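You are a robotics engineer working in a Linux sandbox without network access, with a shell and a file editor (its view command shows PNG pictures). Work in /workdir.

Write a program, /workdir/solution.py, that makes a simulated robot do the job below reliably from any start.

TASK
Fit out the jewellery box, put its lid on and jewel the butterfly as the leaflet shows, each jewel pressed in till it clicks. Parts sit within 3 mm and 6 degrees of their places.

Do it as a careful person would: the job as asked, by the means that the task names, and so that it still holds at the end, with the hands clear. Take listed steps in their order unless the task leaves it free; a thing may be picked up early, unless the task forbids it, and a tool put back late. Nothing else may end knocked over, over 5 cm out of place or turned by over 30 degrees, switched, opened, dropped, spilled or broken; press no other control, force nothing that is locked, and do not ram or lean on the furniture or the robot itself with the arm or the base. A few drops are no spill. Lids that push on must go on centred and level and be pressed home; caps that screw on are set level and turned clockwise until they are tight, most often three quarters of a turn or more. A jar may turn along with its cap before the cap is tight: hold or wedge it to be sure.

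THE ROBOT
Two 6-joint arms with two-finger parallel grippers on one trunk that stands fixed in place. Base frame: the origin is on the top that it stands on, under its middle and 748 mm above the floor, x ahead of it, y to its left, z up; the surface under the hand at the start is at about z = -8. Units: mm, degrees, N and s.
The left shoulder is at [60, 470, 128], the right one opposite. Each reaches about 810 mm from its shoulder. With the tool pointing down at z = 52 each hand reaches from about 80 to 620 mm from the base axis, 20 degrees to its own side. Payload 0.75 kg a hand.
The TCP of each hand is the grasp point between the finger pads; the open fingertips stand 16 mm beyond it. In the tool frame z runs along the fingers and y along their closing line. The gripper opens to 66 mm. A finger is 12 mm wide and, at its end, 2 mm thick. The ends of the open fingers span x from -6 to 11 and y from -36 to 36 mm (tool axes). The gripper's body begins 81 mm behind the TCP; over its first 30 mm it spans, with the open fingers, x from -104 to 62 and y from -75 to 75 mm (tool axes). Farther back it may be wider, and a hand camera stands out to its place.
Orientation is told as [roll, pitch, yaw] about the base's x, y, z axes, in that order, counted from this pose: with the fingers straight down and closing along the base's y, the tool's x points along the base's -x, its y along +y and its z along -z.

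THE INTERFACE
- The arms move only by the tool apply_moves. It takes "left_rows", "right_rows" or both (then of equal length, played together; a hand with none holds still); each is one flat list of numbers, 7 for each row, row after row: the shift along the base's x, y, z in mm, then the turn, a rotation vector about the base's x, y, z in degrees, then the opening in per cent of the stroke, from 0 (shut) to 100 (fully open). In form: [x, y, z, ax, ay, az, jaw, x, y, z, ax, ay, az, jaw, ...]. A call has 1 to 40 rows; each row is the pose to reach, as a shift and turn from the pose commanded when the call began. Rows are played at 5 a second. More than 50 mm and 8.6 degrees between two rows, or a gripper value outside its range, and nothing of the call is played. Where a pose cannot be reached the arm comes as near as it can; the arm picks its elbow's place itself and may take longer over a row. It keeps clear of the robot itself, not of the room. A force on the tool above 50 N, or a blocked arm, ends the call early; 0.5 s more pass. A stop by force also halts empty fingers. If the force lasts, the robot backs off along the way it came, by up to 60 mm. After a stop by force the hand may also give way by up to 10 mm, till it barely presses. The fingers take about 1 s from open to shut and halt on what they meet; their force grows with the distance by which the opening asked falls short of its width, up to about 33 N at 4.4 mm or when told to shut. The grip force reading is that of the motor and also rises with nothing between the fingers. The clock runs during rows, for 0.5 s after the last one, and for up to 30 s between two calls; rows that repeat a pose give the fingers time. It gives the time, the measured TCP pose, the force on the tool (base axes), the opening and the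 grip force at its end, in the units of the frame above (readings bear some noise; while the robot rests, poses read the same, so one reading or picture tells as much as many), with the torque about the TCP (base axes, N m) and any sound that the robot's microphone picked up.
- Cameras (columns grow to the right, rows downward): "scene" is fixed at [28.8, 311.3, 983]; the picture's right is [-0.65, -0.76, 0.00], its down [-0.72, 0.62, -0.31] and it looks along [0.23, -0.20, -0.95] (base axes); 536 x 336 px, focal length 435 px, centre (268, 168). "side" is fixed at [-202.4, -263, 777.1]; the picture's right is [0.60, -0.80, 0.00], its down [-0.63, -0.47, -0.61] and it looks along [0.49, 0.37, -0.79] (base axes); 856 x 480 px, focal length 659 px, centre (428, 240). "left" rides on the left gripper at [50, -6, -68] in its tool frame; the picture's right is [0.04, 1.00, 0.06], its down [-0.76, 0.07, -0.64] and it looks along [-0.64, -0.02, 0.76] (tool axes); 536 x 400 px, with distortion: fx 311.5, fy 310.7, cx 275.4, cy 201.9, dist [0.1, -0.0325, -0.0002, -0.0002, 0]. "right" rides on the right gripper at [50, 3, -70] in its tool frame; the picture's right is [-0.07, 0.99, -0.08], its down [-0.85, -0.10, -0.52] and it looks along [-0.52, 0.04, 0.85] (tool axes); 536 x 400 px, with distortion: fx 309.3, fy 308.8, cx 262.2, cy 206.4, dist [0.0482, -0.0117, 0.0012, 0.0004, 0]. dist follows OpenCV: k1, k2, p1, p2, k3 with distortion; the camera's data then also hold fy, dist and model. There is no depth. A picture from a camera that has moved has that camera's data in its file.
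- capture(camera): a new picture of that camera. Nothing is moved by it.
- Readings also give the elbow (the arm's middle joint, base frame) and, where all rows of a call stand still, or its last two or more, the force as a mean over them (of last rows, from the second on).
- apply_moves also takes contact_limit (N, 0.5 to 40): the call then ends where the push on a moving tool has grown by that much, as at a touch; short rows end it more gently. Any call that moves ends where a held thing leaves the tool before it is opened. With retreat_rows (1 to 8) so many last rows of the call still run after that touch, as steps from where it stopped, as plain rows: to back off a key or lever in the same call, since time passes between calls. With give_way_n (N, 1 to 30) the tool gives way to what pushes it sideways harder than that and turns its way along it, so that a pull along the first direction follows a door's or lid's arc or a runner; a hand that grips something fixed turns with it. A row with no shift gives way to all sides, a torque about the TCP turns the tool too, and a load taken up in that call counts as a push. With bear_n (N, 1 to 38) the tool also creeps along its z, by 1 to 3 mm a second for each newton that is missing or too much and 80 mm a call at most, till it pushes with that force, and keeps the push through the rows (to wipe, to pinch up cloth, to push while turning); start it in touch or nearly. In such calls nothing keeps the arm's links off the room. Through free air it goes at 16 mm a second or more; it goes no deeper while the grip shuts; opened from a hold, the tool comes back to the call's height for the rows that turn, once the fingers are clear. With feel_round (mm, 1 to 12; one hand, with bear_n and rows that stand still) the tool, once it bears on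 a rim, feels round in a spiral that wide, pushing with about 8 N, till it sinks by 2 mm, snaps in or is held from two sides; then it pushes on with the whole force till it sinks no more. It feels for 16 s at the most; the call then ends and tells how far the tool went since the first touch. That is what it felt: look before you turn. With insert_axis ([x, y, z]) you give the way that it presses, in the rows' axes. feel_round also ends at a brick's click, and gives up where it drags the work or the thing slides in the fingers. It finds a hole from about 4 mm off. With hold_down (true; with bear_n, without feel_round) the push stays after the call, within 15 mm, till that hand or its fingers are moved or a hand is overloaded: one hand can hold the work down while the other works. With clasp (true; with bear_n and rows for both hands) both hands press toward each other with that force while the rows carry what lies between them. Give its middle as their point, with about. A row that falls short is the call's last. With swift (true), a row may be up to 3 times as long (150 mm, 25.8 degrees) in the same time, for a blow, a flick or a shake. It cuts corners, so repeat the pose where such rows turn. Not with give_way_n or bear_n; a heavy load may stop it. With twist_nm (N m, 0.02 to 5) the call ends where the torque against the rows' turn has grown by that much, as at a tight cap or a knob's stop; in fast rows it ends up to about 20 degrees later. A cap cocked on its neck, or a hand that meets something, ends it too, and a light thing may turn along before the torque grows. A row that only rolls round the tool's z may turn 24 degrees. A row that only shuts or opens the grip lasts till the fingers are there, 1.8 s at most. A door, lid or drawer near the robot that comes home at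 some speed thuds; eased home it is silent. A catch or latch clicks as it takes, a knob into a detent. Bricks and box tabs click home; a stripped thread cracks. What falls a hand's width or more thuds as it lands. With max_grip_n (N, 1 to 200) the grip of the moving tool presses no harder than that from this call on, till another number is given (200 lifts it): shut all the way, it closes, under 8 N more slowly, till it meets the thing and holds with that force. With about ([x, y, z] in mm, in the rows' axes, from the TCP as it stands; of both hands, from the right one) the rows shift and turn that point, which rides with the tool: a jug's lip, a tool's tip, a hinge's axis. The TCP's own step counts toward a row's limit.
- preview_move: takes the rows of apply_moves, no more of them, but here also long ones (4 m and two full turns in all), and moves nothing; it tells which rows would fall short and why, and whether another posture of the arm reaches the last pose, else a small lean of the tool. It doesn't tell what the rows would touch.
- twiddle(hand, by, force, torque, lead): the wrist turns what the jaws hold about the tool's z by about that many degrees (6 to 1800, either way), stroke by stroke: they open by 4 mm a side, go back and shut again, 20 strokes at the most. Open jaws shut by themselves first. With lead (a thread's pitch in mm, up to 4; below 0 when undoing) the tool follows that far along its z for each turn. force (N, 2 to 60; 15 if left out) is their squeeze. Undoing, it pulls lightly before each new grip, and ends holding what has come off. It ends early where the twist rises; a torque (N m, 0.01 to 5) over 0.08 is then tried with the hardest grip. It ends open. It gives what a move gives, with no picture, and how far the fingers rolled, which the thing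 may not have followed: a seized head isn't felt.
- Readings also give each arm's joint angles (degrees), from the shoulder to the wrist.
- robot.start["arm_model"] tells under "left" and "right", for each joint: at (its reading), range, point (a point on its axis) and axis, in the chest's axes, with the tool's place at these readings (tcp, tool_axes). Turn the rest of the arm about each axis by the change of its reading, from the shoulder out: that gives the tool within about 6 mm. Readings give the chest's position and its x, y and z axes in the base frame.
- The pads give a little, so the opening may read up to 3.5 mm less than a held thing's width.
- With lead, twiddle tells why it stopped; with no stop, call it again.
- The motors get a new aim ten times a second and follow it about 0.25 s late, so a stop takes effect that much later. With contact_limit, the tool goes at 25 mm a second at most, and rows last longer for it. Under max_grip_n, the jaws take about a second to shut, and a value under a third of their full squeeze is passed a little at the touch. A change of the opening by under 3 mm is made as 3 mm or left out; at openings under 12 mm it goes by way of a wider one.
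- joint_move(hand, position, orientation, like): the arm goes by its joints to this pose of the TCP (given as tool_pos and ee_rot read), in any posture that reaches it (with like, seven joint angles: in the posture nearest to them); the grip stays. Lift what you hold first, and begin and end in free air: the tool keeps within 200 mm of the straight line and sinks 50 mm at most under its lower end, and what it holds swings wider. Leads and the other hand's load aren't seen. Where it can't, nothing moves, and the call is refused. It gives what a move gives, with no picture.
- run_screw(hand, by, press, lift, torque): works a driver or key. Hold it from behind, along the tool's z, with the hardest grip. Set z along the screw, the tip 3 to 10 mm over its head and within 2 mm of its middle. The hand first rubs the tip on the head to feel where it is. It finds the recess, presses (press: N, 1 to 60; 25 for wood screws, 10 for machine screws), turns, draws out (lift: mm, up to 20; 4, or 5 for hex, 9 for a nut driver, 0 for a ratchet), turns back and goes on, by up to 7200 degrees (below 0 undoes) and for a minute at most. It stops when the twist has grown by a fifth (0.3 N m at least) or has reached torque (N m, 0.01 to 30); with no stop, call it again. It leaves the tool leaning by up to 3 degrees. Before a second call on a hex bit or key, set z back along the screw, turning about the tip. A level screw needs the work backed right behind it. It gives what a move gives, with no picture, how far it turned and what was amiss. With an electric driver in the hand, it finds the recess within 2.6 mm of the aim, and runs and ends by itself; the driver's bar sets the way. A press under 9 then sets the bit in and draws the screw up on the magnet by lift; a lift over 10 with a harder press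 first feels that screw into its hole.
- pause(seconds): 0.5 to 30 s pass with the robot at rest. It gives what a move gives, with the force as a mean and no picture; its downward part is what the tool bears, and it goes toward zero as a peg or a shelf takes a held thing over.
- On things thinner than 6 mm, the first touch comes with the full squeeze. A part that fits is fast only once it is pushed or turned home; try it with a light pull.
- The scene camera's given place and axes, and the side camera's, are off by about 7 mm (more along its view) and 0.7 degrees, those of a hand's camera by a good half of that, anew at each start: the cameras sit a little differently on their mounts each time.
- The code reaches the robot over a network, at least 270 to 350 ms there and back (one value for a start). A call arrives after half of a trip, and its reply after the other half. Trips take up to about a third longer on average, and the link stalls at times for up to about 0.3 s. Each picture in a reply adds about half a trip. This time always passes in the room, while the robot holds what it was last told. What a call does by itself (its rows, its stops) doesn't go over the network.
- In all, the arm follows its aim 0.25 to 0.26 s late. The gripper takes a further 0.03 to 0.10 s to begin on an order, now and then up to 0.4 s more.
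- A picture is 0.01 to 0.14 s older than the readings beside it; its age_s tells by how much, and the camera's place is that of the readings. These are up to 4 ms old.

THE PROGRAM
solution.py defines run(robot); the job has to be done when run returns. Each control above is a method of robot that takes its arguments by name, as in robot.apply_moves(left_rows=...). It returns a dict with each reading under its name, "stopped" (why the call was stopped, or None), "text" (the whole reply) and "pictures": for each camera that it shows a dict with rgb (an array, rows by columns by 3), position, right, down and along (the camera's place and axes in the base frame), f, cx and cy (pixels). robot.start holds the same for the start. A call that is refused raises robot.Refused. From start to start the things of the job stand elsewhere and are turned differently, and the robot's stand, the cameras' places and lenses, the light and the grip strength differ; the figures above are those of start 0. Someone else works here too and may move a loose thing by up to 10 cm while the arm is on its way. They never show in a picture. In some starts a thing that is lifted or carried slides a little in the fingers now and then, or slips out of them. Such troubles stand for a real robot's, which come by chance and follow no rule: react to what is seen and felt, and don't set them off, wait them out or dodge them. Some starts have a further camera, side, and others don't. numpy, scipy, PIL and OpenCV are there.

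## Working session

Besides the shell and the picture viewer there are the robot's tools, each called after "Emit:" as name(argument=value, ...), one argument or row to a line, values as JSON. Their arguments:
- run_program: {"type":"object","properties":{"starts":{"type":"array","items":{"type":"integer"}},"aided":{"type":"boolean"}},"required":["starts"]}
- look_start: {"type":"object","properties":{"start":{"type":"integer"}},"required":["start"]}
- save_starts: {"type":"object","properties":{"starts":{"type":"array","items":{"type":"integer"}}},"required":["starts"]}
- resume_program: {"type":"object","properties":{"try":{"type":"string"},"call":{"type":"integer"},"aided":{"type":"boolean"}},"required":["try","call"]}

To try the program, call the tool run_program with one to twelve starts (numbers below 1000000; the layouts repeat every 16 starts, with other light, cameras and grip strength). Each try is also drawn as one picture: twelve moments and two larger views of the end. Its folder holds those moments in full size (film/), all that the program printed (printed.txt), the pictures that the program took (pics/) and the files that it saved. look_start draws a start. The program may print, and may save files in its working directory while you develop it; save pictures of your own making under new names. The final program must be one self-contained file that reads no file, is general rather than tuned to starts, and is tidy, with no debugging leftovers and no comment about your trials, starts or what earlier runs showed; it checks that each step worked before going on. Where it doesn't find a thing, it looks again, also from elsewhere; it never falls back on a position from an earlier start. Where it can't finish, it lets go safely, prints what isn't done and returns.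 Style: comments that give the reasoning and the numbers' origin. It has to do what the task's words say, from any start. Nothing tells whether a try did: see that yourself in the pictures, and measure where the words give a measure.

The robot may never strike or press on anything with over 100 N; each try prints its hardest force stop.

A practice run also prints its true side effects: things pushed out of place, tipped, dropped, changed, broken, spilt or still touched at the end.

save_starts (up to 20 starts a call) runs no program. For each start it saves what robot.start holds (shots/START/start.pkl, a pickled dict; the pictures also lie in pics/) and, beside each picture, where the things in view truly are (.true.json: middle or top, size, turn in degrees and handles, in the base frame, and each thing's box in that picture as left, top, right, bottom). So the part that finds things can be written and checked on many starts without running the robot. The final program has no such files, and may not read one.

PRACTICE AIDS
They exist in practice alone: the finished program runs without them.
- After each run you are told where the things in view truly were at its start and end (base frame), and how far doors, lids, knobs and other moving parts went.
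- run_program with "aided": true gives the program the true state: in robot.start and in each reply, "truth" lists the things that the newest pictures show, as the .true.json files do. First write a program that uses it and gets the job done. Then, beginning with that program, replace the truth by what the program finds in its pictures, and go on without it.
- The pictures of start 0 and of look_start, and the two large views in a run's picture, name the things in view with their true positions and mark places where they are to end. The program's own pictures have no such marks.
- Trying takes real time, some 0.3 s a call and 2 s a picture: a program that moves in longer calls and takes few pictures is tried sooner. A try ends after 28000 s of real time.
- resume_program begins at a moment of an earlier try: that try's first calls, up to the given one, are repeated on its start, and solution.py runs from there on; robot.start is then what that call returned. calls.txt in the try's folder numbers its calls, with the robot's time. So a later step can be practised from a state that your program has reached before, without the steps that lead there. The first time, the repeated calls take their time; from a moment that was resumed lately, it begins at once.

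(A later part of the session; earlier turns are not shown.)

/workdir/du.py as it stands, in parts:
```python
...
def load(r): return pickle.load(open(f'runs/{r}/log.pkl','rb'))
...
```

View /workdir/runs/045_start523/film.png

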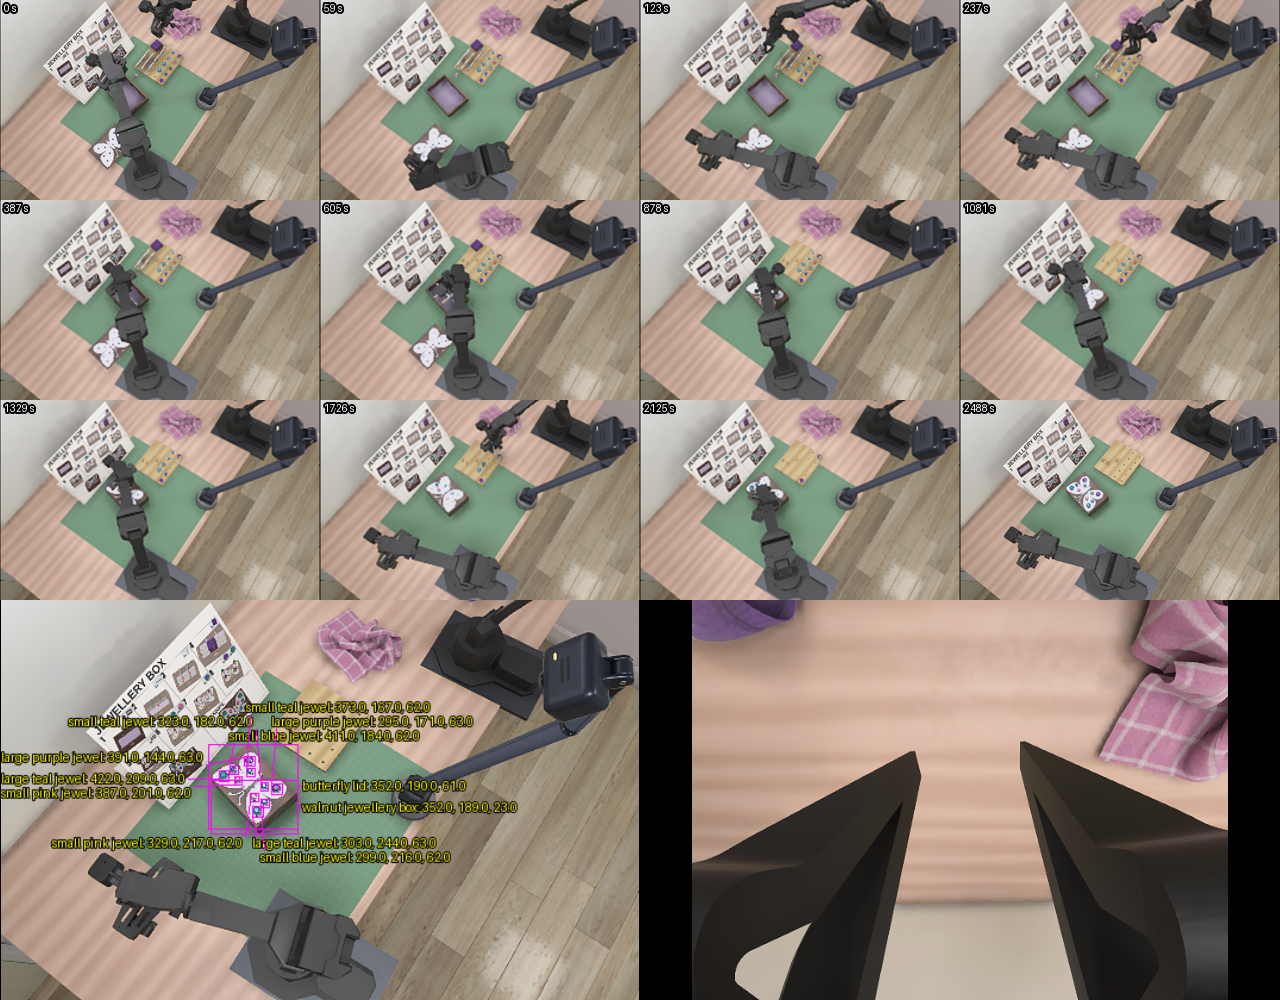

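```bash
cd /workdir && python3 - <<'E'
import numpy as np,glob
def loc(p,f):
    a=np.radians(f[3]); d=np.array(p[:3],float)-f[:3]; return np.array([d[0]*np.cos(a)+d[1]*np.sin(a),-d[0]*np.sin(a)+d[1]*np.cos(a),d[2]])
w=lambda a,m:(a+m/2)%m-m/2
for f in sorted(glob.glob('end0*.txt')):
  for l in open(f):
    v=np.array(l.split(),float); box,lid,lo,s1,s2,pad=v[1:25].reshape(6,4)
    print(f,int(v[0]),int(v[0])%16,'pad',loc(pad,box).round(1),w(pad[3]-box[3],180),'long',loc(lo,box).round(1))
E
ls src; wc -l src/*; grep -n "PAD\|pad" src/*.py | head -80
```

```text
end039.txt 256 0 pad [ -0.3 -28.6   0. ] -1.0 long [-0.  0. -1.]
end039.txt 257 1 pad [  1. -29.   0.] 5.0 long [ 0. -0. -1.]
end039.txt 258 2 pad [ -1.4 -27.    1. ] 0.0 long [-0.  0. -1.]
end039.txt 259 3 pad [  1.2 -27.3   0. ] 0.0 long [-0.  0. -1.]
end039.txt 260 4 pad [ -0. -28.   1.] 1.0 long [ 0. -0. -1.]
end039.txt 261 5 pad [ -0.4 -27.    1. ] 0.0 long [ 0.1  1.  -1. ]
end039.txt 262 6 pad [  0.7 -29.7   0. ] 0.0 long [ 0. -0. -1.]
end039.txt 263 7 pad [  0.5 -30.    0. ] 0.0 long [ 0. -0. -1.]
end039.txt 264 8 pad [ -1.4 -28.    1. ] 1.0 long [ 0. -0. -1.]
end039.txt 265 9 pad [ -2.  -28.9   0. ] 2.0 long [-0.  0. -1.]
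end039.txt 266 10 pad [  1.5 -29.2   1. ] -1.0 long [ 0.  0. -1.]
end039.txt 267 11 pad [  2.  -28.6   1. ] -3.0 long [ 1.   0.3 -1. ]
end040.txt 268 12 pad [  0.2 -30.3   1. ] 0.0 long [ 0. -0. -1.]
end040.txt 269 13 pad [ -1.2 -27.6   1. ] 2.0 long [ 0.  0. -1.]
end040.txt 270 14 pad [ -0.9 -28.1   0. ] -1.0 long [ 0.  0. -1.]
end040.txt 271 15 pad [ -1.5 -30.8   0. ] -1.0 long [ 0. -0. -1.]
end040.txt 273 1 pad [  0.  -29.1   0. ] -1.0 long [ 0. -0. -1.]
end040.txt 274 2 pad [ -0.6 -30.1   1. ] 1.0 long [ 0.1  1.  -1. ]
end040.txt 278 6 pad [ -1.3 -29.8   0. ] 0.0 long [ 0. -0. -1.]
end040.txt 282 10 pad [  1.6 -27.2   1. ] -1.0 long [ 1.  -0.1 -1. ]
end040.txt 284 12 pad [ -0.2 -27.3   1. ] 0.0 long [ 0. -0. -1.]
end040.txt 285 13 pad [  1.8 -30.4   1. ] 1.0 long [ 0.7 -0.7 -1. ]
end040.txt 286 14 pad [ -0.  -29.2   0. ] -1.0 long [ 0.  0. -1.]
end040.txt 287 15 pad [ -0.7 -29.8   0. ] 1.0 long [ 0. -0. -1.]
end045.txt 512 0 pad [ -0.1 -30.    0. ] 1.0 long [ 0.6  0.8 -1. ]
end045.txt 513 1 pad [ -0.1 -27.1   0. ] -1.0 long [-0.1  1.  -1. ]
end045.txt 514 2 pad [ -0.  -29.2   1. ] -4.0 long [ 0.1  1.  -1. ]
end045.txt 515 3 pad [  0.3 -29.1   0. ] -1.0 long [-0.4 -0.9 -1. ]
end045.txt 517 5 pad [  0.5 -27.    1. ] -1.0 long [ 0.  1. -1.]
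end045.txt 520 8 pad [ -0.  -29.1   1. ] 4.0 long [ 0. -0. -1.]
end045.txt 521 9 pad [  0.5 -27.    0. ] 1.0 long [-0.  0. -1.]
end045.txt 523 11 pad [ -1.2 -28.4   1. ] 2.0 long [-0.3  1.  -1. ]
end045.txt 524 12 pad [ -1.2 -27.4   1. ] 0.0 long [ 0. -0. -1.]
end045.txt 525 13 pad [ -2.4 -26.9   1. ] 1.0 long [ 0.  0. -1.]
end045.txt 526 14 pad [ -0.4 -27.1   0. ] 0.0 long [ 0.  0. -1.]
end045.txt 527 15 pad [ -1.2 -27.6   0. ] 1.0 long [ 0. -0. -1.]
10_geometry.py
20_arm.py
30_view.py
40_shapes.py
45_things.py
50_bench.py
60_stock.py
70_plan.py
80_fit.py
   127 src/10_geometry.py
   281 src/20_arm.py
   332 src/30_view.py
   147 src/40_shapes.py
   416 src/45_things.py
   251 src/50_bench.py
   205 src/60_stock.py
    87 src/70_plan.py
   294 src/80_fit.py
  2140 total
src/40_shapes.py:86:PAD_HALVES = np.array([22.5, 25.0, 15.5])
src/40_shapes.py:87:PAD_BLOCK = grid((-22.5, 22.5), (-24.5, 24.5), (-15.5, 4.5))
src/40_shapes.py:89:PAD_ROLLS = [np.vstack([BALL * 5.8 + corner for corner in grid((-16.5, 16.5), (y - 2.6, y + 2.6), (8.5,))])
src/40_shapes.py:116:def pad_edges(eye, in_cell=False):
src/40_shapes.py:117:    """The pad's purple outline, and its rolls, which are lighter than their grooves and than the gaps in its cell."""
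src/40_shapes.py:118:    block = Outline(PAD_BLOCK, eye)
src/40_shapes.py:119:    rolls = [Outline(points, eye) for points in sorted(PAD_ROLLS, key=lambda points: norm(points.mean(0) - eye))]
src/45_things.py:238:    edges, seated_edges = staticmethod(pad_edges), staticmethod(partial(pad_edges, in_cell=True))
src/45_things.py:249:        super().__init__("ring pad", [(-PAD_HALVES, PAD_HALVES)])
src/45_things.py:261:            surface = 1 / np.abs(up / PAD_HALVES).max()
src/45_things.py:262:            found.append(Grasp(up * (surface - 13), spin, lean, 2 * PAD_HALVES[0 if spin else 1]))
src/45_things.py:267:            points, directions, signs = pad_edges(eye / scale)
src/45_things.py:271:        scale = np.where(np.abs(grip[:3, 1]) > 0.7, (gap + 1) / 2 / PAD_HALVES, 1.02)
src/45_things.py:286:            guesses += match(views, pad_edges, [rot_z(yaw) @ face for yaw in range(0, 360, 11)], places, 1.5)[:count]
src/45_things.py:287:        fits = [fit_pose(views, pad_edges, T, (4, 4, 4, 10, 10, 10), COARSE) for T in guesses]
src/50_bench.py:32:        self.box, self.board, self.lid, self.pad = Box(), Board(), Lid(), Pad()
src/50_bench.py:40:        return [*self.dividers, self.pad, self.lid, *self.jewels]
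src/60_stock.py:107:    def find_pad(self, views, middle, radius, search):
src/60_stock.py:108:        self.pad.lost = True
src/60_stock.py:110:            self.pad.pose = pose(place)
src/60_stock.py:111:            if self.inspect(self.pad, self.nearer_arm(place)):
src/60_stock.py:139:        if (first_time or (search and self.pad.done)) and not self.board.lost:
src/60_stock.py:144:        if not self.pad.done:
src/60_stock.py:145:            self.find_pad(views, *area, search)
src/60_stock.py:146:        if self.pad.done or not self.jewels:
src/80_fit.py:11:        # (kind, host, seat) in the leaflet's order. The pad goes in the middle cell on the clasp's side.
src/80_fit.py:15:                      ("ring pad", self.box, pose((0, -(INNER_Y + DIVIDER_HALF) / 2, FLOOR + PAD_HALVES[2]))),
src/80_fit.py:174:        astray = (part.pose - host.pose @ part.seat)[:3, 3] * (X + Y) * (part is self.pad)
src/80_fit.py:236:        if part is self.pad:
```

```bash
cd /workdir && ls; ls shots | head -40; f=$(ls shots/0/pics/*scene*.true.json | head -1); python3 -c "
import json,sys
d=json.load(open('$f'))
for t in (d if isinstance(d,list) else d.get('things',d)): print(t)
" | cut -c1-400
```

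```text
an1.py
an2.py
base0.py
box0.py
build.py
cal0.py
cal1.py
cal2.py
cal3.py
cal4.py
dev_div.py
dev_log.py
dev_run.py
dev_trunk.py
dev_weak.py
du.py
e1.py
e2.py
e3.py
e4.py
e5.py
e6.py
e7.py
ed.py
end039.txt
end040.txt
end045.txt
final_v1.py
final_v2.py
final_v3.py
fing0.py
fits0.pkl
fits1.pkl
fr0.py
fr1.py
hues.pkl
insp_s.pkl
judge.py
jw.pkl
jw0.pkl
jw1.pkl
kin0.py
lid0.py
lidtex.npy
mkres.py
mont.py
mounts.pkl
o0.txt
o1.txt
o2.txt
pics
recal.py
res.py
runs
seatl.pkl
sheet.py
shots
sol.py
solution.py
src
src_ctx10
src_ctx11
src_ctx12
src_ctx13
src_ctx14
src_ctx15
src_ctx3
src_ctx4
src_ctx5
src_ctx6
src_ctx7
src_ctx8
src_ctx9
st1.py
st2.py
st3.py
st4.py
start0
t1.py
t10.py
t100.py
t101.py
t102.py
t103.py
t11.py
t12.py
t13.py
t14.py
t15.py
t2.py
t20.py
t21.py
t22.py
t23.py
t24.py
t25.py
t26.py
t27.py
t28.py
t29.py
t3.py
t30.py
t31.py
t32.py
t33.py
t34.py
t35.py
t36.py
t37.py
t38.py
t39.py
t4.py
t40.py
t41.py
t42.py
t43.py
t44.py
t45.py
t46.py
t47.py
t48.py
t49.py
t5.py
t50.py
t51.py
t52.py
t53.py
t54.py
t55.py
t56.py
t57.py
t58.py
t59.py
t6.py
t60.py
t61.py
t62.py
t63.py
t64.py
t65.py
t7.py
t70.py
t71.py
t72.py
t73.py
t74.py
t75.py
t76.py
t77.py
t78.py
t79.py
t8.py
t80.py
t81.py
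t82.py
t83.py
t84.py
t85.py
t86.py
t87.py
t88.py
t89.py
t9.py
t90.py
t91.py
t92.py
t92_0.pkl
t92_1.pkl
t93.py
t94.py
t95.py
t96.py
t97.py
t98.py
t99.py
t_scan.py
traj.py
truth.py
upto.py
v
wing0.py
x1.py
x2.py
x3.py
x4.py
x5.py
x6.py
x_cal.py
x_help.py
0
1
10
11
12
13
14
15
16
17
18
19
2
3
4
5
6
7
8
9
{'name': 'walnut jewellery box', 'centre': [338.0, 182.0, 17.0], 'size': [180.0, 130.0, 50.0], 'yaw': -143.0, 'tilt': 0, 'foot_top_z': [-8.0, 42.0], 'box': [178, 125, 268, 198]}
{'name': 'butterfly lid', 'centre': [277.0, 400.0, 10.0], 'size': [180.0, 130.0, 37.0], 'yaw': 4.0, 'tilt': 0, 'foot_top_z': [-8.0, 29.0], 'box': [118, 196, 193, 263]}
{'name': 'long divider', 'centre': [343.0, -77.0, 17.0], 'size': [161.0, 4.0, 28.0], 'yaw': 97.0, 'tilt': 0, 'foot_top_z': [3.0, 31.0], 'box': [283, 70, 328, 120]}
{'name': 'short divider', 'centre': [368.0, -31.0, 17.0], 'size': [111.0, 4.0, 28.0], 'yaw': 97.0, 'tilt': 0, 'foot_top_z': [3.0, 31.0], 'box': [269, 81, 301, 117]}
{'name': 'short divider', 'centre': [398.0, -28.0, 17.0], 'size': [111.0, 4.0, 28.0], 'yaw': 97.0, 'tilt': 0, 'foot_top_z': [3.0, 31.0], 'box': [260, 73, 292, 109]}
{'name': 'purple ring pad', 'centre': [397.0, -137.0, 18.0], 'size': [45.0, 50.0, 31.0], 'yaw': -96.0, 'tilt': 0, 'foot_top_z': [3.0, 34.0], 'box': [296, 53, 322, 80]}
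{'name': 'large teal jewel', 'centre': [246.0, -4.0, 7.0], 'size': [24.0, 24.0, 21.0], 'yaw': 81.0, 'tilt': 0, 'foot_top_z': [-3.0, 18.0], 'box': [305, 137, 315, 148]}
{'name': 'large teal jewel', 'centre': [293.0, -40.0, 7.0], 'size': [24.0, 24.0, 21.0], 'yaw': 119.0, 'tilt': 0, 'foot_top_z': [-3.0, 18.0], 'box': [303, 115, 313, 125]}
{'name': 'small pink jewel', 'centre': [302.0, -124.0, 7.0], 'size': [18.0, 18.0, 20.0], 'yaw': -120.0, 'tilt': 0, 'foot_top_z': [-3.0, 16.0], 'box': [327, 93, 334, 101]}
{'name': 'small pink jewel', 'centre': [256.0, -87.0, 7.0], 'size': [18.0, 18.0, 20.0], 'yaw': -37.0, 'tilt': 0, 'foot_top_z': [-3.0, 16.0], 'box': [329, 115, 336, 123]}
{'name': 'small blue jewel', 'centre': [277.0, 46.0, 1.0], 'size': [18.0, 18.0, 20.0], 'yaw': -121.0, 'tilt': 0, 'foot_top_z': [-8.0, 11.0], 'box': [282, 143, 289, 151]}
{'name': 'small blue jewel', 'centre': [288.0, 1.0, 7.0], 'size': [18.0, 18.0, 20.0], 'yaw': -81.0, 'tilt': 0, 'foot_top_z': [-3.0, 16.0], 'box': [293, 128, 300, 136]}
{'name': 'large purple jewel', 'centre': [221.0, -186.0, 2.0], 'size': [24.0, 24.0, 21.0], 'yaw': 109.0, 'tilt': 0, 'foot_top_z': [-8.0, 12.0], 'box': [366, 101, 376, 111]}
{'name': 'large purple jewel', 'centre': [298.0, -82.0, 7.0], 'size': [24.0, 24.0, 21.0], 'yaw': -164.0, 'tilt': 0, 'foot_top_z': [-3.0, 18.0], 'box': [314, 103, 324, 113]}
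{'name': 'small teal jewel', 'centre': [261.0, -129.0, 7.0], 'size': [18.0, 18.0, 20.0], 'yaw': -123.0, 'tilt': 0, 'foot_top_z': [-3.0, 16.0], 'box': [340, 103, 347, 111]}
{'name': 'small teal jewel', 'centre': [307.0, -166.0, 7.0], 'size': [18.0, 18.0, 20.0], 'yaw': -96.0, 'tilt': 0, 'foot_top_z': [-3.0, 16.0], 'box': [337, 82, 345, 90]}
```

```bash
cd /workdir && cat src/80_fit.py
```

```text
# ---------------------------------------------------------------------------------------------
# The job.
# ---------------------------------------------------------------------------------------------

class Fitter(Planner):
    """Picks the parts up, carries them and seats them."""

    def __init__(self, robot):
        super().__init__(robot)
        # (kind, host, seat) in the leaflet's order. The pad goes in the middle cell on the clasp's side.
        standing = FLOOR + DIVIDER_TOP
        self.steps = [("long divider", self.box, pose(Z * standing)),
                      *[("short divider", self.box, pose((x, 0, standing), rot_z(90))) for x in (SLOT_X, -SLOT_X)],
                      ("ring pad", self.box, pose((0, -(INNER_Y + DIVIDER_HALF) / 2, FLOOR + PAD_HALVES[2]))),
                      ("lid", self.box, pose(Z * LID_ON_BOX)),
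                      *[(kind, self.lid, pose(hole + Z * BEZEL))
                        for kind, pair in zip(JEWELS, LID_HOLES.reshape(-1, 2, 3)) for hole in pair]]

    def open_steps(self):
        return [(kind, host, seat) for kind, host, seat in self.steps
                if not any(part.seat is seat for part in host.guests)]

    def pick(self, arm, part, grasp, opening):
        def goal(back=0.0):
            return shifted(part.pose @ grasp.pose @ pose(Z * min(18 - back, 0)), up * min(back, 18))

        # The hand comes along its fingers, which keeps the part in the picture. The last stretch leads down in their
        # plane, so that neither brushes it.
        across = (part.pose @ grasp.pose)[:3, 1]
        up = unit(Z - across * across[2])
        self.travel(arm, self.lifted(arm, goal(40)))
        arm.jaws(opening)
        for back, doubt in ((40, 3), (22, 1)):
            arm.glide(goal(back), step=20)
            if not part.track([arm.look()], doubt, 0.625 * part.least_share):
                raise Trouble(f"the {part.name} is no longer where it was")
        arm.settle(goal(18), 1.0)
        self.failures.append(goal())                 # until it has worked
        arm.glide(goal(), step=4, learn=False)
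        arm.lower(goal(), 1.5)
        there = arm.over(goal()) < 2.5
        if there:
            arm.jaws(0, max_grip_n=part.squeeze)
        if not (there and 0.45 * grasp.width < arm.gap < grasp.width + 2):
            arm.jaws(opening)
            arm.glide(goal(18), step=4)
            raise Trouble(f"the fingers {'missed' if there else 'met something on their way to'} the {part.name}")
        self.failures.pop()
        # The jaws centre and align the part; along their faces it stays as it is.
        off = pose_twist(inverse(arm.tool()) @ goal()) * (1, 0, 1, 0, 1, 0)
        arm.load, arm.grasp, arm.hold = part, grasp, twist_pose(off) @ inverse(grasp.pose)
        part.pushes, part.pressed, part.missed, arm.hold_seen = 0, False, False, False
        self.check_hold(arm, arm.look())
        arm.glide(shifted(arm.tool(), Z * 35), step=6)

    def check_hold(self, arm, view):
        """See how the load sits in the fingers; it may have slid. False if that cannot be made out."""
        part, grip = arm.load, inverse(arm.hold) @ pose(TIP - 4 * Z)
        if arm.gap < 0.3 * arm.grasp.width:
            raise Trouble(f"the {part.name} has slipped out")
        fit = best_fit([part.in_hand(view, grip, not arm.hold_seen)], 0.85 * part.least_share)
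        if fit:
            part.pose, arm.hold, arm.hold_seen = fit.pose, inverse(arm.tool()) @ fit.pose, True
        return bool(fit)

    def let_go(self, arm, opening):
        arm.load.pose = arm.tool() @ arm.hold
        arm.load = None
        arm.jaws(opening)
        arm.glide(self.lifted(arm, arm.tool()))

    def set_down(self, arm):
        part = arm.load
        station = self.at_table(arm, part, arm.grasp, self.free_spot(arm, part))
        if station.pose is None:
            raise Trouble(f"there is no room to set the {part.name} down")
        self.travel(arm, shifted(station.pose @ inverse(arm.hold), Z * 25))
        self.check_hold(arm, arm.look())
        T = station.pose @ inverse(arm.hold)
        arm.glide(shifted(T, Z * 6), step=6)
        arm.lower(T, min(self.table + 2 - apply(T, TIP)[2], -4))
        if part in self.dividers:
            arm.bear(10)             # in case it has swivelled in the fingers, this stands it on its whole edge
        arm.bear(0)
        self.let_go(arm, station.opening)
        part.rests += 1
        self.failures += [T] * (part.rests > 3)      # three rests are enough to turn a jewel over

    def press(self, arm, part):
        """Push harder step by step, up to the part's force or a step beyond its click."""
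        try:
            for force in np.arange(8, part.press + 1, 4):
                clicked = arm.clicked
                arm.bear(force)
                # At a reading of 50 N the robot stops and backs off, which would pull at a part that it holds.
                if clicked or (arm.load and arm.push > 38):
                    break
            arm.bear(4)          # with no push left at all, the arm might pull
        except Trouble as trouble:
            print(trouble)

    def gone_in(self, arm, end, tries):
        """Whether the load, lowered toward this pose of the hand, has found its seat. If it seems so, it is pressed."""
        part, height = arm.load, arm.over(end)
        if part.guided[0] < height < part.guided[1] or arm.clicked:
            if not part.drop:
                self.press(arm, part)
            if arm.clicked or part not in self.jewels:
                return True
            # A jewel that has not clicked is either a tight fit, or its peg stands beside the hole. A weak grip slides
            # down it till the fingertips meet the lid: by 4 mm in the one case and by 8 mm in the other.
            if arm.over(end) < height - 6:
                raise Trouble("the jewel has given way in the fingers")
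            if arm.over(end) < 2 or tries:
                return True
        # A peg on the edge of its hole may still snap in as the push eases. Going on up would then lift the lid.
        arm.glide(shifted(arm.tool(), Z * 2), learn=False)
        return arm.clicked

    def seat(self, arm):
        def goal(stage, nudge=(0, 0, 0)):
            return host.pose @ seat @ shifted(stage, nudge) @ inverse(arm.hold)

        def aim(height, doubt):
            if norm(pose_twist(arm.hold @ arm.grasp.pose)[3:]) > 15 or not arm.reaches(goal(stages[0][0])):
                raise Trouble(f"the {part.name} has swivelled in the fingers")
            self.travel(arm, goal(stages[0][0], Z * height))
            view = arm.look()
            known = self.check_hold(arm, view)
            # The lid fills the picture, so it goes by the last sight of the box and by touch.
            if part is not self.lid and not host.track([view.without([part])], doubt) and doubt > 1:
                host.lost = True
                raise Trouble(f"the {host.name} is no longer where it was")
            return known

        part, host = arm.load, arm.load.host
        station = self.at_seat(arm, part, arm.grasp, part.symmetry)
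        if station.pose is None:
            raise Trouble(f"the seat of the {part.name} is out of reach")
        seat = inverse(host.pose) @ shifted(station.pose, -Z * part.drop)
        stages = part.way_in(seat)
        for tries, nudge in enumerate(part.nudges):
            if not any([aim(45, 3), aim(6, 1)]) and tries:
                raise Trouble(f"the {part.name} has shifted in the fingers")
            way = [[goal(stage, nudge) for stage in stretch] for stretch in stages]
            end = shifted(way[-1][-1], Z * (part.drop - stages[-1][-1][2, 3]))
            if part.drop:
                end[2, 3] = (station.pose @ arm.grasp.pose)[2, 3]
            arm.glide(way[0][0], step=3)
            arm.settle(way[0][0])
            arm.clicked = False
            for stretch in (way[0][1:], *way[1:]):
                arm.glide(*stretch, step=1.7, learn=False)
                if arm.over(stretch[-1]) > 6:
                    break
            else:
                arm.lower(end, part.deepest)
            if self.gone_in(arm, end, tries):
                self.let_go(arm, station.opening)
                part.pressed = arm.clicked or part not in self.jewels
                return
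            self.failures += [end] * (tries == 0)
            part.missed = True
            arm.glide(shifted(arm.tool(), Z * (8 - arm.over(way[0][0]))), step=4)
        raise Trouble(f"the {part.name} does not go in")

    def push_home(self, part):
        """Press on top of a part in its seat with the tips of the shut fingers, and feel whether it is down."""
        def goal(height=0.0, side=1):
            return shifted(host.pose @ place, Z * (height - part.drop) + side * astray)

        host, arm, top = part.host, self.nearer_arm(part.pose[:3, 3]), Grasp(Z * part.hull[:, 2].max(), 90, 0, -5)
        astray = (part.pose - host.pose @ part.seat)[:3, 3] * (X + Y) * (part is self.pad)
        station = self.at_seat(arm, part, top, range(0, 360, 30))
        if station.pose is None:
            raise Trouble(f"the {part.name} is out of reach")
        place = inverse(host.pose) @ station.pose @ top.pose
        self.travel(arm, self.lifted(arm, goal()))
        arm.jaws(0)
        arm.glide(goal(45), step=20)
        if not host.track([arm.look().without([part])], 3):
            raise Trouble(f"the {host.name} is no longer where it was")
        arm.glide(goal(9), step=8)
        arm.settle(goal(9), 1.0)
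        arm.clicked = False
        arm.lower(goal())
        self.press(arm, part)
        part.pressed = arm.clicked if part in self.jewels else arm.over(goal()) < 4
        part.pushes += 1
        if astray.any():
            arm.glide(goal(arm.over(goal()) - 3, side=-1), step=1, learn=False)       # drags it to its middle
        arm.glide(self.lifted(arm, arm.tool()))

    def carry(self, part):
        """Take a part to its seat, or else to a place on the table from which that can be done."""
        arm, grasp, start, direct = self.plan(part)
        part.pose = start.pose
        self.pick(arm, part, grasp, start.opening)
        if not direct:
            return self.set_down(arm)
        try:
            self.seat(arm)
        except Trouble as trouble:
            if part is self.lid or not part.host.lost:
                raise
            print(f"{trouble}; looking again")
            self.locate(part.host, arm)
            self.seat(arm)

    def recover(self):
        """After a mishap: get the hand empty and clear."""
        arm = self.working
        if not arm:
            return
        if arm.load and arm.gap < 0.3 * arm.grasp.width:
            arm.load.pose = arm.tool() @ arm.hold
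            arm.load.lost, arm.load = True, None
        self.rise(arm)
        if arm.load:
            self.set_down(arm)

    def review(self):
        """Fitting one part may have disturbed another. Such a divider counts as loose again."""
        views = self.locate(self.box)
        for divider in self.dividers:
            self.box.guests.remove(divider)
            fit = divider.in_host(views)
            divider.pose = fit.pose if fit else self.box.pose @ divider.seat
            if fit and divider.within(divider.leeway):
                self.box.guests.append(divider)

    def accept(self, part):
        """Count a part as done, and see to what follows from that."""
        part.host.guests.append(part)
        if part is self.pad:
            self.review()
        elif part is self.lid:
            part.pose = level(part.loose_pose)       # the box may have been moved with it
            if not part.guests:
                self.take_stock()
        elif not self.open_steps():
            self.doubt_lid()

    def advance(self, kind, host, seat):
        """Look at the part for this step and do what it needs next. The step is done once it is seen in its seat."""
        part = self.fetch(kind, host, seat)
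        if part.pressed and part.within(part.leeway):
            self.accept(part)
        elif part.pushes < 2 and (part.within(part.leeway) or part.within(part.in_seat)):
            self.push_home(part)
        else:
            self.carry(part)

    def work(self):
        """Go through the steps in their order. Each gets twenty rounds, and a round with a mishap counts twice."""
        rounds, mishap = Counter(), False
        while self.open_steps():
            _, host, seat = self.open_steps()[0]
            rounds[id(seat)] += 1 + mishap
            if rounds[id(seat)] > 20:
                return
            try:
                if mishap:
                    self.recover()
                if not self.clasp_found:
                    self.calibrate()
                    self.find_clasp()
                elif mishap and not (host is self.box and norm((self.lid.pose - host.pose)[:2, 3]) < 120):
                    self.locate(host)        # it may have been pushed; but a box under its lid cannot be measured
                if not self.jewels:
                    self.take_stock()
                self.advance(*self.open_steps()[0])
                mishap = False
            except (Trouble, self.robot.Refused) as trouble:
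                print(f"{trouble}; looking again")
                mishap = True

    def withdraw(self):
        """Get the hands empty and out of the way."""
        for _ in range(3):
            try:
                self.recover()
                return self.park()
            except (Trouble, self.robot.Refused) as trouble:
                print(trouble)


def run(robot):
    fitter = Fitter(robot)
    fitter.work()
    fitter.withdraw()
    missing = [kind for kind, _, _ in fitter.open_steps()]
    print("Not fitted: " + ", ".join(missing) if missing else "All parts are fitted.")
```

```bash
cd /workdir && sed -n 1,147p src/40_shapes.py; sed -n 1,300p src/45_things.py
```

```text
# ---------------------------------------------------------------------------------------------
# The kit. Its sizes are measured from rectified hand-camera pictures of the parts.
# ---------------------------------------------------------------------------------------------

# Box: origin under its middle, x along it, the clasp toward -y. Pairs of ribs form 5 mm slots.
BOX_X, BOX_Y, BOX_TOP, WALL, FLOOR, SLOT_X = 90.0, 65.0, 50.0, 9.0, 10.0, 28.7
INNER_X, INNER_Y = BOX_X - WALL, BOX_Y - WALL
BOX_BLOCKS = [((-BOX_X, -BOX_Y, 0), (BOX_X, -INNER_Y, BOX_TOP)), ((-BOX_X, INNER_Y, 0), (BOX_X, BOX_Y, BOX_TOP)),
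              ((-BOX_X, -BOX_Y, 0), (-INNER_X, BOX_Y, BOX_TOP)), ((INNER_X, -BOX_Y, 0), (BOX_X, BOX_Y, BOX_TOP)),
              ((-BOX_X, -BOX_Y, 0), (BOX_X, BOX_Y, FLOOR))]

# Lid: origin in the middle of the wings' face, the head toward +y. The body is its handle.
LID_HOLES = np.array([(side * x, y, 0) for x, y in ((30, 20), (26, -16), (58, 10), (62, 38), (50, -34))
                      for side in (1, -1)], float)
HOLE_RADIUS = 3.55
LID_FACE, LID_ON_BOX = 16.5, 60.5        # the face's height when the lid lies on the table, and on the box
HANDLE_BLOCK = ((-9, -36, 0), (9, 30, 23))
# A right wing: a point inside it, and the outline's distance from there at every 10 degrees.
WINGS = [((46, 26), [36.7, 38.3, 40.7, 44.0, 47.2, 45.6, 40.0, 35.3, 31.9, 29.5, 27.7, 26.5,
                     25.8, 25.5, 25.9, 26.9, 28.4, 30.4, 33.0, 36.0, 38.2, 41.5, 40.6, 35.8,
                     31.2, 28.9, 27.8, 27.6, 28.4, 30.1, 32.8, 35.0, 36.0, 35.7, 35.5, 35.9]),
         ((39, -27), [31.9, 30.7, 29.7, 28.1, 26.5, 24.8, 23.6, 23.1, 23.1, 23.7, 25.0, 27.2,
                      31.7, 36.1, 37.7, 33.4, 30.8, 29.4, 26.7, 24.5, 22.7, 21.7, 21.1, 21.2,
                      21.7, 22.9, 24.5, 26.5, 29.0, 31.6, 34.6, 36.4, 36.4, 35.9, 35.1, 33.6])]

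# Board on which the parts come: origin under its middle; it has loose holes for the jewels' pegs.
BOARD_X, BOARD_Y, BOARD_TOP = 102.0, 92.0, 11.0
BOARD_HOLES = grid((-84, -42, 0, 42, 84), (-72, -30), (BOARD_TOP,))

# Outline of the +y finger as its camera sees it (tool frame, jaws shut): back, tip, inner edge.
FINGER = np.array([(17.8, 25.5, -37.8), (7.0, 1.5, 16.1), (6.9, 0.1, 16.1), (-2.9, 0, 15.85), (-24.7, 6.1, -44.1)])
FINGER_COLOUR = np.array([1.04, 1.0, 0.91])      # red, green and blue, as an average camera sees it
MIRROR_X, MIRROR_Y = np.array([-1, 1, 1]), np.array([1, -1, 1])


def with_mirror_image(edges, mirror):
    return join(edges, (edges[0] * mirror, -edges[1] * mirror, edges[2]))


def finger_edges(gap):
    return with_mirror_image(line_edges(FINGER + Y * gap / 2, -BRIGHTER, 1.5), MIRROR_Y)


def box_edges(eye):
    # The box's edges are rounded off, so they show a little inside its true size. The rim is seen against the
    # box's own darker side where that shows, else against the mat.
    points, directions, _ = rectangle_edges(BOX_X - 0.15, BOX_Y - 0.15, BOX_TOP)
    outward = np.cross(directions, Z)
    side_shows = ((eye - points) * outward).sum(1) > 0
    edges = [(points - 0.4 * outward * side_shows[:, None], directions, np.where(side_shows, BRIGHTER, REDDER)),
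             rectangle_edges(INNER_X + 0.2, INNER_Y + 0.2, BOX_TOP),
             rectangle_edges(INNER_X + 0.2, INNER_Y + 0.2, FLOOR + 0.3, BRIGHTER),
             rectangle_edges(BOX_X - 0.4, BOX_Y - 0.4, 1.8, REDDER, 8)]
    edges += [line_edges([corner, corner + Z * BOX_TOP])
              for corner in grid((-1, 1), (-1, 1)) * (BOX_X - 0.4, BOX_Y - 0.4, 0)]
    return unhidden(join(*edges), eye, [(np.add(low, 0.6), np.add(high, -0.6)) for low, high in BOX_BLOCKS])


def wing_edges():
    edges = []
    for middle, radii in WINGS:
        outline = CubicSpline(np.arange(37) * 10, radii + radii[:1], bc_type="periodic")
        points = ring(1, 72) * outline(np.arange(72) * 5)[:, None] + (*middle, 0)
        directions = unit(np.roll(points, -1, 0) - np.roll(points, 1, 0))
        # Close to the body the wings run into each other and have no outline.
        keep = (points[:, 0] > 13) & ((np.abs(points[:, 1]) > 5) | (points[:, 0] > 44))
        edges.append(select((points, directions, np.full(72, BRIGHTER)), keep))
    return with_mirror_image(join(*edges), MIRROR_X)


BUTTERFLY = join(wing_edges(), *[circle_edges(hole, HOLE_RADIUS, 12, -BRIGHTER) for hole in LID_HOLES])


def lid_edges(eye):
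    return unhidden(BUTTERFLY, eye, [HANDLE_BLOCK])


def board_edges(eye):
    return join(rectangle_edges(BOARD_X, BOARD_Y, BOARD_TOP),
                *[circle_edges(hole, HOLE_RADIUS, 12, -BRIGHTER) for hole in BOARD_HOLES])


# The loose parts have their origins in their middles.
DIVIDER_HALF, DIVIDER_TOP = 2.0, 14.0
PAD_HALVES = np.array([22.5, 25.0, 15.5])
PAD_BLOCK = grid((-22.5, 22.5), (-24.5, 24.5), (-15.5, 4.5))
BALL = np.vstack([ring(np.cos(a), 16, np.sin(a)) for a in np.radians([0, 22, 45, 68, 90])])
PAD_ROLLS = [np.vstack([BALL * 5.8 + corner for corner in grid((-16.5, 16.5), (y - 2.6, y + 2.6), (8.5,))])
             for y in (-16.7, 0, 16.7)]
# A jewel's origin is in the middle of its metal bezel; the peg is under that and the coloured crown on top.
BEZEL, PEG_RADIUS, PEG_END = 4.5, 3.0, 10.5
SMALL, LARGE = 9.0, 12.0


def divider_edges(half, eye, sign=BRIGHTER):
    """The light top face of a divider; that of the long one is parted by its notches."""
    notches = np.add.outer((-SLOT_X, SLOT_X), (-3.8, 3.8)).ravel() if half > 70 else []
    scale = (1, DIVIDER_HALF + norm(eye) / 800, DIVIDER_TOP)         # its glare spills over by about 0.4 pixels
    edges = []
    for a, b in np.reshape([-half, *notches, half], (-1, 2)):
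        corners = np.array([(a, -1, 1), (b, -1, 1), (b, 1, 1), (a, 1, 1), (a, -1, 1)]) * scale
        # Only the short ends tell where it is along its length, so their points lie closer.
        edges += [line_edges(corners[k:k + 2], sign, 0.7 if k % 2 else 4) for k in range(4)]
    return join(*edges)


def held_divider_edges(half, eye):
    """In the hand's shadow it may be no lighter than what is behind it. The face of an end shows how it is turned."""
    outline = np.array([(1, -1, 1), (1, -1, -1), (1, 1, -1), (1, 1, 1)])
    corners = outline * (half * np.sign(eye[0]), DIVIDER_HALF + 0.1, DIVIDER_TOP)
    end = [line_edges(corners[k:k + 2], ANY, 0.7 if k % 2 else 7) for k in range(3) if abs(eye[0]) > half + 5]
    return join(divider_edges(half, eye, ANY), *end)


def pad_edges(eye, in_cell=False):
    """The pad's purple outline, and its rolls, which are lighter than their grooves and than the gaps in its cell."""
    block = Outline(PAD_BLOCK, eye)
    rolls = [Outline(points, eye) for points in sorted(PAD_ROLLS, key=lambda points: norm(points.mean(0) - eye))]
    rim = block.edges(PURPLE, 2.5)
    edges = [] if in_cell else [select(rim, ~np.any([roll.covers(rim) for roll in rolls], 0))]
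    for k, roll in enumerate(rolls):
        rim = roll.edges(PURPLE, 2.5)
        inner = np.any([other.covers(rim) for other in [block] + rolls[k + 1:]], 0) | in_cell
        rim[2][inner] = BRIGHTER
        hidden = [nearer.covers(rim) for nearer in rolls[:k]] + [inner & (eye[2] < 0.3 * norm(eye))]
        edges.append(select(rim, ~np.any(hidden, 0)))
    return join(*edges)


def jewel_edges(radius, colour, eye):
    stone, foot = radius - 1.1, 0.96 * radius
    crown = Outline(np.vstack([ring(stone, 32, BEZEL), ring(0.8 * stone, 16, BEZEL + 0.32 * radius),
                               ring(0.42 * stone, 8, BEZEL + 0.44 * radius)]), eye)
    bezel = Outline(np.vstack([ring(radius, 32, BEZEL), ring(foot, 32, -BEZEL)]), eye)
    peg = Outline(np.vstack([ring(PEG_RADIUS, 16, -BEZEL), ring(PEG_RADIUS, 16, 1.4 - PEG_END),
                             ring(PEG_RADIUS - 1, 8, 0.4 - PEG_END)]), eye)
    top, middle, bottom = crown.edges(colour, 1.2), bezel.edges(ANY, 2.2), peg.edges(ANY, 1.8)
    if eye[2] > BEZEL:
        # Close to the bright rim, the bezel's own faint outline would be taken for it.
        by_rim = Outline(ring(radius + 1.5, 16, BEZEL), eye).covers(middle)
        return join(top, select(middle, ~by_rim), select(bottom, ~bezel.covers(bottom)))
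    girdle = circle_edges(Z * BEZEL, radius, 48, colour)
    back = line_edges(ring(foot, 32, -BEZEL)[::-1], ANY, 1.4, closed=True)
    near = girdle[0][:, :2] @ eye[:2] > 0
    return join(select(top, ~bezel.covers(top)), select(girdle, crown.covers(girdle) & near),
                select(middle, np.abs(middle[0][:, 2]) < BEZEL - 0.1), select(back, ~peg.covers(back)), bottom)

# ---------------------------------------------------------------------------------------------
# The things on the bench: how each is recognised, gripped and seated.
# ---------------------------------------------------------------------------------------------

COARSE, FINE = (16, 10, 6, 3, 2, 2), (8, 5, 3, 2, 2)       # reaches of a fit, in pixels
JEWELS = {"small pink jewel": (SMALL, PINK), "small teal jewel": (SMALL, TEAL), "small blue jewel": (SMALL, BLUE),
          "large teal jewel": (LARGE, TEAL), "large purple jewel": (LARGE, PURPLE)}


def best_fit(fits, least_share):
    """The fit that explains the most edges, with a fine for those that it misses; None if all are poor."""
    return max((fit for fit in fits if fit.share > least_share and fit.found > 10),
               key=lambda fit: fit.found * (1 - 0.4 / fit.share), default=None)


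class Thing:
    """A thing with edges for the camera, and blocks (lowest corner, highest corner) to keep clear of."""

    rounding = 0.0
    height_doubt = 0.3           # against that of its place

    def __init__(self, name, blocks):
        self.name, self.blocks = name, np.array(blocks, float)
        self.hull = np.vstack([grid(*block.T) for block in self.blocks])
        self.pose, self.lost = None, True
        self.guests = []         # the parts that are seated in it

    def bare(self, edges, eye):
        """Those of its edges that its guests do not hide."""
        return unhidden(edges, eye, [bounds(apply(part.seat, part.hull), 1) for part in self.guests])

    def distances(self, points):
        """How far each point is from each block; below zero it is inside."""
        local = apply(inverse(self.pose), points).reshape(-1, 1, 3)
        out = np.maximum(self.blocks[:, 0] - local, local - self.blocks[:, 1])
        aside = norm(out[..., :2].clip(0)) + out[..., :2].max(2).clip(None, 0) - self.rounding
        out = np.stack([aside, out[..., 2]], -1)
        return norm(out.clip(0)) + out.max(2).clip(None, 0)

    def track(self, views, doubt, least_share=0.6):
        """Correct its place by about so many mm, and its yaw by half as many degrees. False if it is not there."""
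        spread = np.array([1, 1, self.height_doubt, 0.01, 0.01, 0.5]) * doubt
        fits = [fit_pose(views, self.edges, self.pose, spread, reaches, axes=pose(R=self.pose[:3, :3].T))
                for reaches in ([COARSE, FINE] if doubt > 2 else [FINE])]
        # Where few edges show, the long reach may catch a wrong one: so a jump has to explain clearly more of them.
        fit = max(fits, key=lambda fit: fit.share - 0.01 * norm(fit.values[:2]))
        if not best_fit([fit], least_share):
            return False
        self.pose = fit.pose
        return True


class Box(Thing):
    def __init__(self):
        super().__init__("box", BOX_BLOCKS)

    def edges(self, eye):
        return self.bare(box_edges(eye), eye)

    def clasp_votes(self, view):
        """Above zero if the picture shows the bright clasp on the -y wall or bare wood on the other."""
        votes = 0.0
        for side in (1, -1):
            wall = grid((-6, 0, 6, -36, -30, -24, 24, 30, 36), (-side * (BOX_Y + 1),), (31, 35, 39))
            pixels = view.project(apply(self.pose, wall)).reshape(3, -1, 2)
            eye = apply(inverse(self.pose), view.pose[:3, 3]) - wall.mean(0)
            seen = view.shows(pixels).all(1)
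            if angle_between(eye, -side * Y) < 75 and seen[0] and seen[1:].any():
                middle, *beside = sample(view.rgb, pixels[seen])[..., 1].mean(1)
                votes += side * np.clip(middle / (np.mean(beside) + 1e-6) - 1.25, -0.2, 0.2)
        return votes


class Board(Thing):
    edges = staticmethod(board_edges)

    def __init__(self):
        super().__init__("board", [((-BOARD_X, -BOARD_Y, 0), (BOARD_X, BOARD_Y, BOARD_TOP))])


class Grasp:
    """The tool's pose in a part's frame: spun about the part's z, rolled, and leant about the closing line."""

    def __init__(self, tip, spin, lean, width, cost=0.0, roll=0.0):
        R = rot_z(spin) @ rot(X * roll) @ rot_y(lean) @ FINGERS_DOWN
        self.pose, self.lean, self.width, self.cost = pose(tip - R @ TIP, R), lean, width, cost


class Part(Thing):
    """A thing that has to be brought to its seat, a pose in the frame of its host."""

    host = seat = None
    pressed = doubtful = missed = False
    pushes = rests = 0           # how often it has been pushed on in its seat, and set down on the table
    nudges = np.outer((0, 0, 1.5, -1.5), X)  # where it does not go in, it is tried again, then to the sides
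    symmetry = (0, 180)          # turns about its z that make no difference
    least_share = 0.8            # of its edges that have to be seen to recognise it
    look_from = 160.0
    sight_lines = (-Z, -Z)       # the ways to look at it, in its own frame
    most_lean = 30               # of the fingers, while they seat it
    drop = 0.0                   # it is let go this far over its seat
    deepest = -5.0               # it is lowered to this height over that, unless something bears it before
    guided = (-4.5, 3.5)         # if it stops between these heights, it has found its way in
    squeeze = 200.0              # N to grip it with at most; this much means no limit
    press = 16.0                 # N to push it home with
    leeway = (2.5, 2.5, 2.5, 4, 2, 3)        # how far it may be seen off its seat, along and about its own axes
    in_seat = 0                  # beyond its leeway but within this, it is pushed into place and not taken out

    def __init__(self, name, blocks):
        super().__init__(name, blocks)
        self.kinds = [name]

    @property
    def done(self):
        return self.host is not None and self in self.host.guests

    @property
    def pose(self):
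        """Once it is seated, it and its host move as one."""
        return self.host.pose @ self.seat if self.done else self.loose_pose

    @pose.setter
    def pose(self, T):
        if self.done:
            self.host.pose = T @ inverse(self.seat)
        self.loose_pose = T

    def alike(self, T):
        return [T @ pose(R=rot_z(yaw)) for yaw in self.symmetry]

    def off_seat(self):
        """Shift and turn from its seat."""
        return min((pose_twist(inverse(T) @ self.pose) for T in self.alike(self.host.pose @ self.seat)),
                   key=lambda off: norm(off[3:]))

    def within(self, limits):
        return (np.abs(self.off_seat()) < limits).all()

    def way_in(self, seat):
        """Stretches of poses over its seat, in that frame; after each it is felt whether the part went along."""
        return [[pose(Z * 9.7), pose(Z * 6.7)]]          # a jewel's peg and the lid's lip are 6 mm deep

    def turns_left(self, tilt):
        """How many more times it has to be turned over if it is let go at this tilt."""
        return 0 if tilt < 1 else np.inf

    def held_edges(self, grip, gap):
        return self.edges

    def in_hand(self, view, grip, fresh):
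        """A fit of how it sits in the fingers. The grip has the tool's axes and lies where the fingers press.

        One picture can hardly tell a shift across the fingers from one along them. A fresh grip errs across them;
        later on, the part can have slid toward their tips or swivelled.
        """
        spread, shifts = np.array(self.slack, float), (2 * X, -2 * X)
        if not fresh:
            spread[[0, 2]], shifts = (0.25 * spread[0], 3), (4 * Z, -4 * Z)
        starts = [0 * X, *shifts, *np.outer((2.5, -2.5), spread * np.eye(6)[4])]
        fitted = partial(fit_pose, [view], self.held_edges(grip, view.gap), self.pose, spread, axes=grip)
        return max(fitted(FINE), fitted(COARSE, starts), key=lambda fit: fit.score)

    def in_host(self, views):
        """A fit of it in its seat or lodged over that, where the box and the other parts hide much of it; or None."""
        def fitted(edges, place, spread, reaches):
            def showing(eye):
                own = edges(eye)
                return unhidden((apply(place, own[0]), *own), apply(place, eye), blocks)[1:]

            return fit_pose(views, showing, self.host.pose @ place, spread, reaches)

        blocks = [*self.host.blocks] + [bounds(apply(part.seat, part.hull)) for part in self.host.guests]
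        return (best_fit([fitted(self.seated_edges, self.seat, (2, 2, 1, 0.5, 0.3, 2), FINE)], 0.9 * self.least_share)
                or best_fit([fitted(self.edges, self.seat @ T, (3, 2, 4, 4, 4, 2), COARSE) for T in self.lodgings()],
                            self.least_share))


class Divider(Part):
    look_from = 200.0
    sight_lines = ((0, 0.45, -1), (0, -0.45, -1))
    nudges = np.outer((0, 0, 2, -2), Y)
    guided = (-np.inf, 6)        # once it stands on the floor, a weak grip slides on down its faces
    press = 12.0
    leeway, in_seat = (3, 2.5, 3, 4, 2, 3), (4, 3, 10, 6, 6, 3)

    def __init__(self, name, half):
        super().__init__(name, [np.outer((-1, 1), (half, DIVIDER_HALF, DIVIDER_TOP))])
        self.half = half

    def way_in(self, seat):
        # It has only a millimetre of play, so it goes in aslant, well clear of the wall at its lower end. That end
        # then leans on the wall, under the rim (40), while the other comes down, which therefore cannot miss.
        # Circling and twisting, the ends find their slots (28) in turn. Then it is held level, or it would wedge.
        entry = [(5, 0, 58), (4.5, 0, 50), (-3, 0, 44), (-3, 0, 37)]
        way = [shifted(self.slanted(np.interp(z, (18, 22, 31, 37, 44), (0, 1, -7, -5, -11)), 0), (x, y, z))
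               @ pose(R=rot_z(0.8 * x * (20 < z < 37))) for x, y, z in (*entry, *helix(36.6, 13, 2, 3) * MIRROR_X)]
        return [way[:28], way[28:48], way[48:]]

    def slanted(self, first, second):
        """Its pose over the seat when its two ends are so high."""
        return pose(Z * ((first + second) / 2 - DIVIDER_TOP),
                    rot_y(np.degrees(np.arcsin((first - second) / 2 / self.half)))) @ pose(Z * DIVIDER_TOP)

    def edges(self, eye):
        return divider_edges(self.half, eye)

    seated_edges = edges

    def in_hand(self, view, grip, fresh):
        """It may swivel far when it misses its slots. Other edges easily pass for its ends, hence many guesses."""
        across, along, swivel = (2, 1, 1.5) if fresh else (1.5, 3, 8) if self.missed else (0.6, 2, 2)
        edges, spread = partial(held_divider_edges, self.half), (across, 0.3, along, 0.5, swivel, 1)
        fits = [fit_pose([view], edges, self.pose, spread, FINE, [(x, 0, z, 0, pitch)], grip)
                for x, z in ((0, 0), (across, 0), (-across, 0), (0, 1.5 * along), (0, -1.5 * along))
                for pitch in np.arange(-2.5 * swivel, 2.6 * swivel, 2.5)]
        # Edges that are sought in vain count against a fit, or one that the fingers hide less would always win.
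        return max(fits, key=lambda fit: fit.score - 0.7 * fit.sought)

    def grasps(self):
        # An end or a notch close to the camera shows how it sits in the fingers. 10 mm deep leaves the
        # fingertips above the clips and the jewels.
        places = (0, -14, 46, -46) if self.half > 70 else (-16, -22, -30, 16, 28)
        return [Grasp((x, 0, DIVIDER_TOP - 10), 0, lean, 2 * DIVIDER_HALF, 0.25 * abs(x - places[self.half < 70]))
                for x in places for lean in range(-30, 31, 10)]

    def lodgings(self):
        """Each end may be down, on its ribs or on the rim."""
        return [self.slanted(*ends) for ends in itertools.product((0, 14, 28, 40), repeat=2)]

    def recognise(self, views):
        starts = [(x, y, 0, 0, pitch) for x, y, pitch in np.vstack([(0, 0, 0), 7 * np.eye(3), -7 * np.eye(3)])]
        fit = fit_pose(views, self.edges, self.pose, (6, 6, 3, 0.1, 6, 4), COARSE, starts)
        return best_fit([fit], 0.85 * self.least_share)


class Pad(Part):
    edges, seated_edges = staticmethod(pad_edges), staticmethod(partial(pad_edges, in_cell=True))
    least_share = 0.55
    most_lean = 20
    drop = 14.0                  # any lower, the opening fingers would take hold of the dividers beside it
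    deepest = 1.0
    squeeze = 8.0                # the full grip sinks the thin fingertips so deep that they can get caught in it
    press = 8.0
    slack = (1.5, 0.2, 1, 0.5, 4, 0.5)
    leeway, in_seat = (1.7, 2.4, 3.5, 5, 5, 5.6), (6, 5, 9, 12, 12, 10)

    def __init__(self):
        super().__init__("ring pad", [(-PAD_HALVES, PAD_HALVES)])

    def way_in(self, seat):
        # It passes the rim (40) well clear of it, then moves over its cell above the dividers (28). The ribs leave it
        # less than a millimetre to either side, so it circles as it comes down between them.
        y = 5 * seat[1, 1]
        return [[pose(point) for point in ((0, y, 47), (0, y, 37), Z * 34, *helix(30, 18, 1.6, 4), Z * 17)]]

    def grasps(self):
        found = []
        for spin, lean in itertools.product((0, 90), range(-180, 180, 10)):
            up = (rot_z(spin) @ rot_y(lean))[:, 2]
            surface = 1 / np.abs(up / PAD_HALVES).max()
            found.append(Grasp(up * (surface - 13), spin, lean, 2 * PAD_HALVES[0 if spin else 1]))
        return found

    def held_edges(self, grip, gap):
        def squashed(eye):
            points, directions, signs = pad_edges(eye / scale)
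            return points * scale, unit(directions * scale), signs

        # The jaws read about a millimetre less than its width, and it bulges a little.
        scale = np.where(np.abs(grip[:3, 1]) > 0.7, (gap + 1) / 2 / PAD_HALVES, 1.02)
        return squashed

    def lodgings(self):
        """It may stick on its way down, or be tipped toward or onto any side."""
        tips = np.vstack([(0, 0, 0), ring(22, 4), ring(44, 4), ring(90, 4)])
        return [pose(Z * z, rot(tip)) for tip in tips for z in (8, 16, 24)]

    def turns_left(self, tilt):
        return tilt / 40 if tilt < 30 else 1 + abs(tilt - 90) / 40 if tilt < 115 else np.inf

    def recognise(self, views):
        places = grid(*[np.arange(-12.5, 13, 2.5)] * 2, (-11, -5, 0, 5, 11)) + self.pose[:3, 3]
        guesses = []
        for face, count in ((np.eye(3), 4), (rot_y(90), 3), (rot(X * 90), 3), (rot_y(180), 2)):
            guesses += match(views, pad_edges, [rot_z(yaw) @ face for yaw in range(0, 360, 11)], places, 1.5)[:count]
        fits = [fit_pose(views, pad_edges, T, (4, 4, 4, 10, 10, 10), COARSE) for T in guesses]
        return best_fit(fits, self.least_share)


class Lid(Part):
    symmetry = (0,)
    look_from = 220.0
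    most_lean = 20
    nudges = np.vstack([(0, 0, 0), ring(1.4, 4), ring(2.6, 6)])
    press = 24.0
    slack = (2, 1, 2, 2, 3, 2)               # how far it may be off in the fingers, along and about the tool's axes
    leeway = (150, 150, 2.5, 1.5, 1.2, 60)   # level and at this height, its lip can only be inside the box

    def __init__(self):
```

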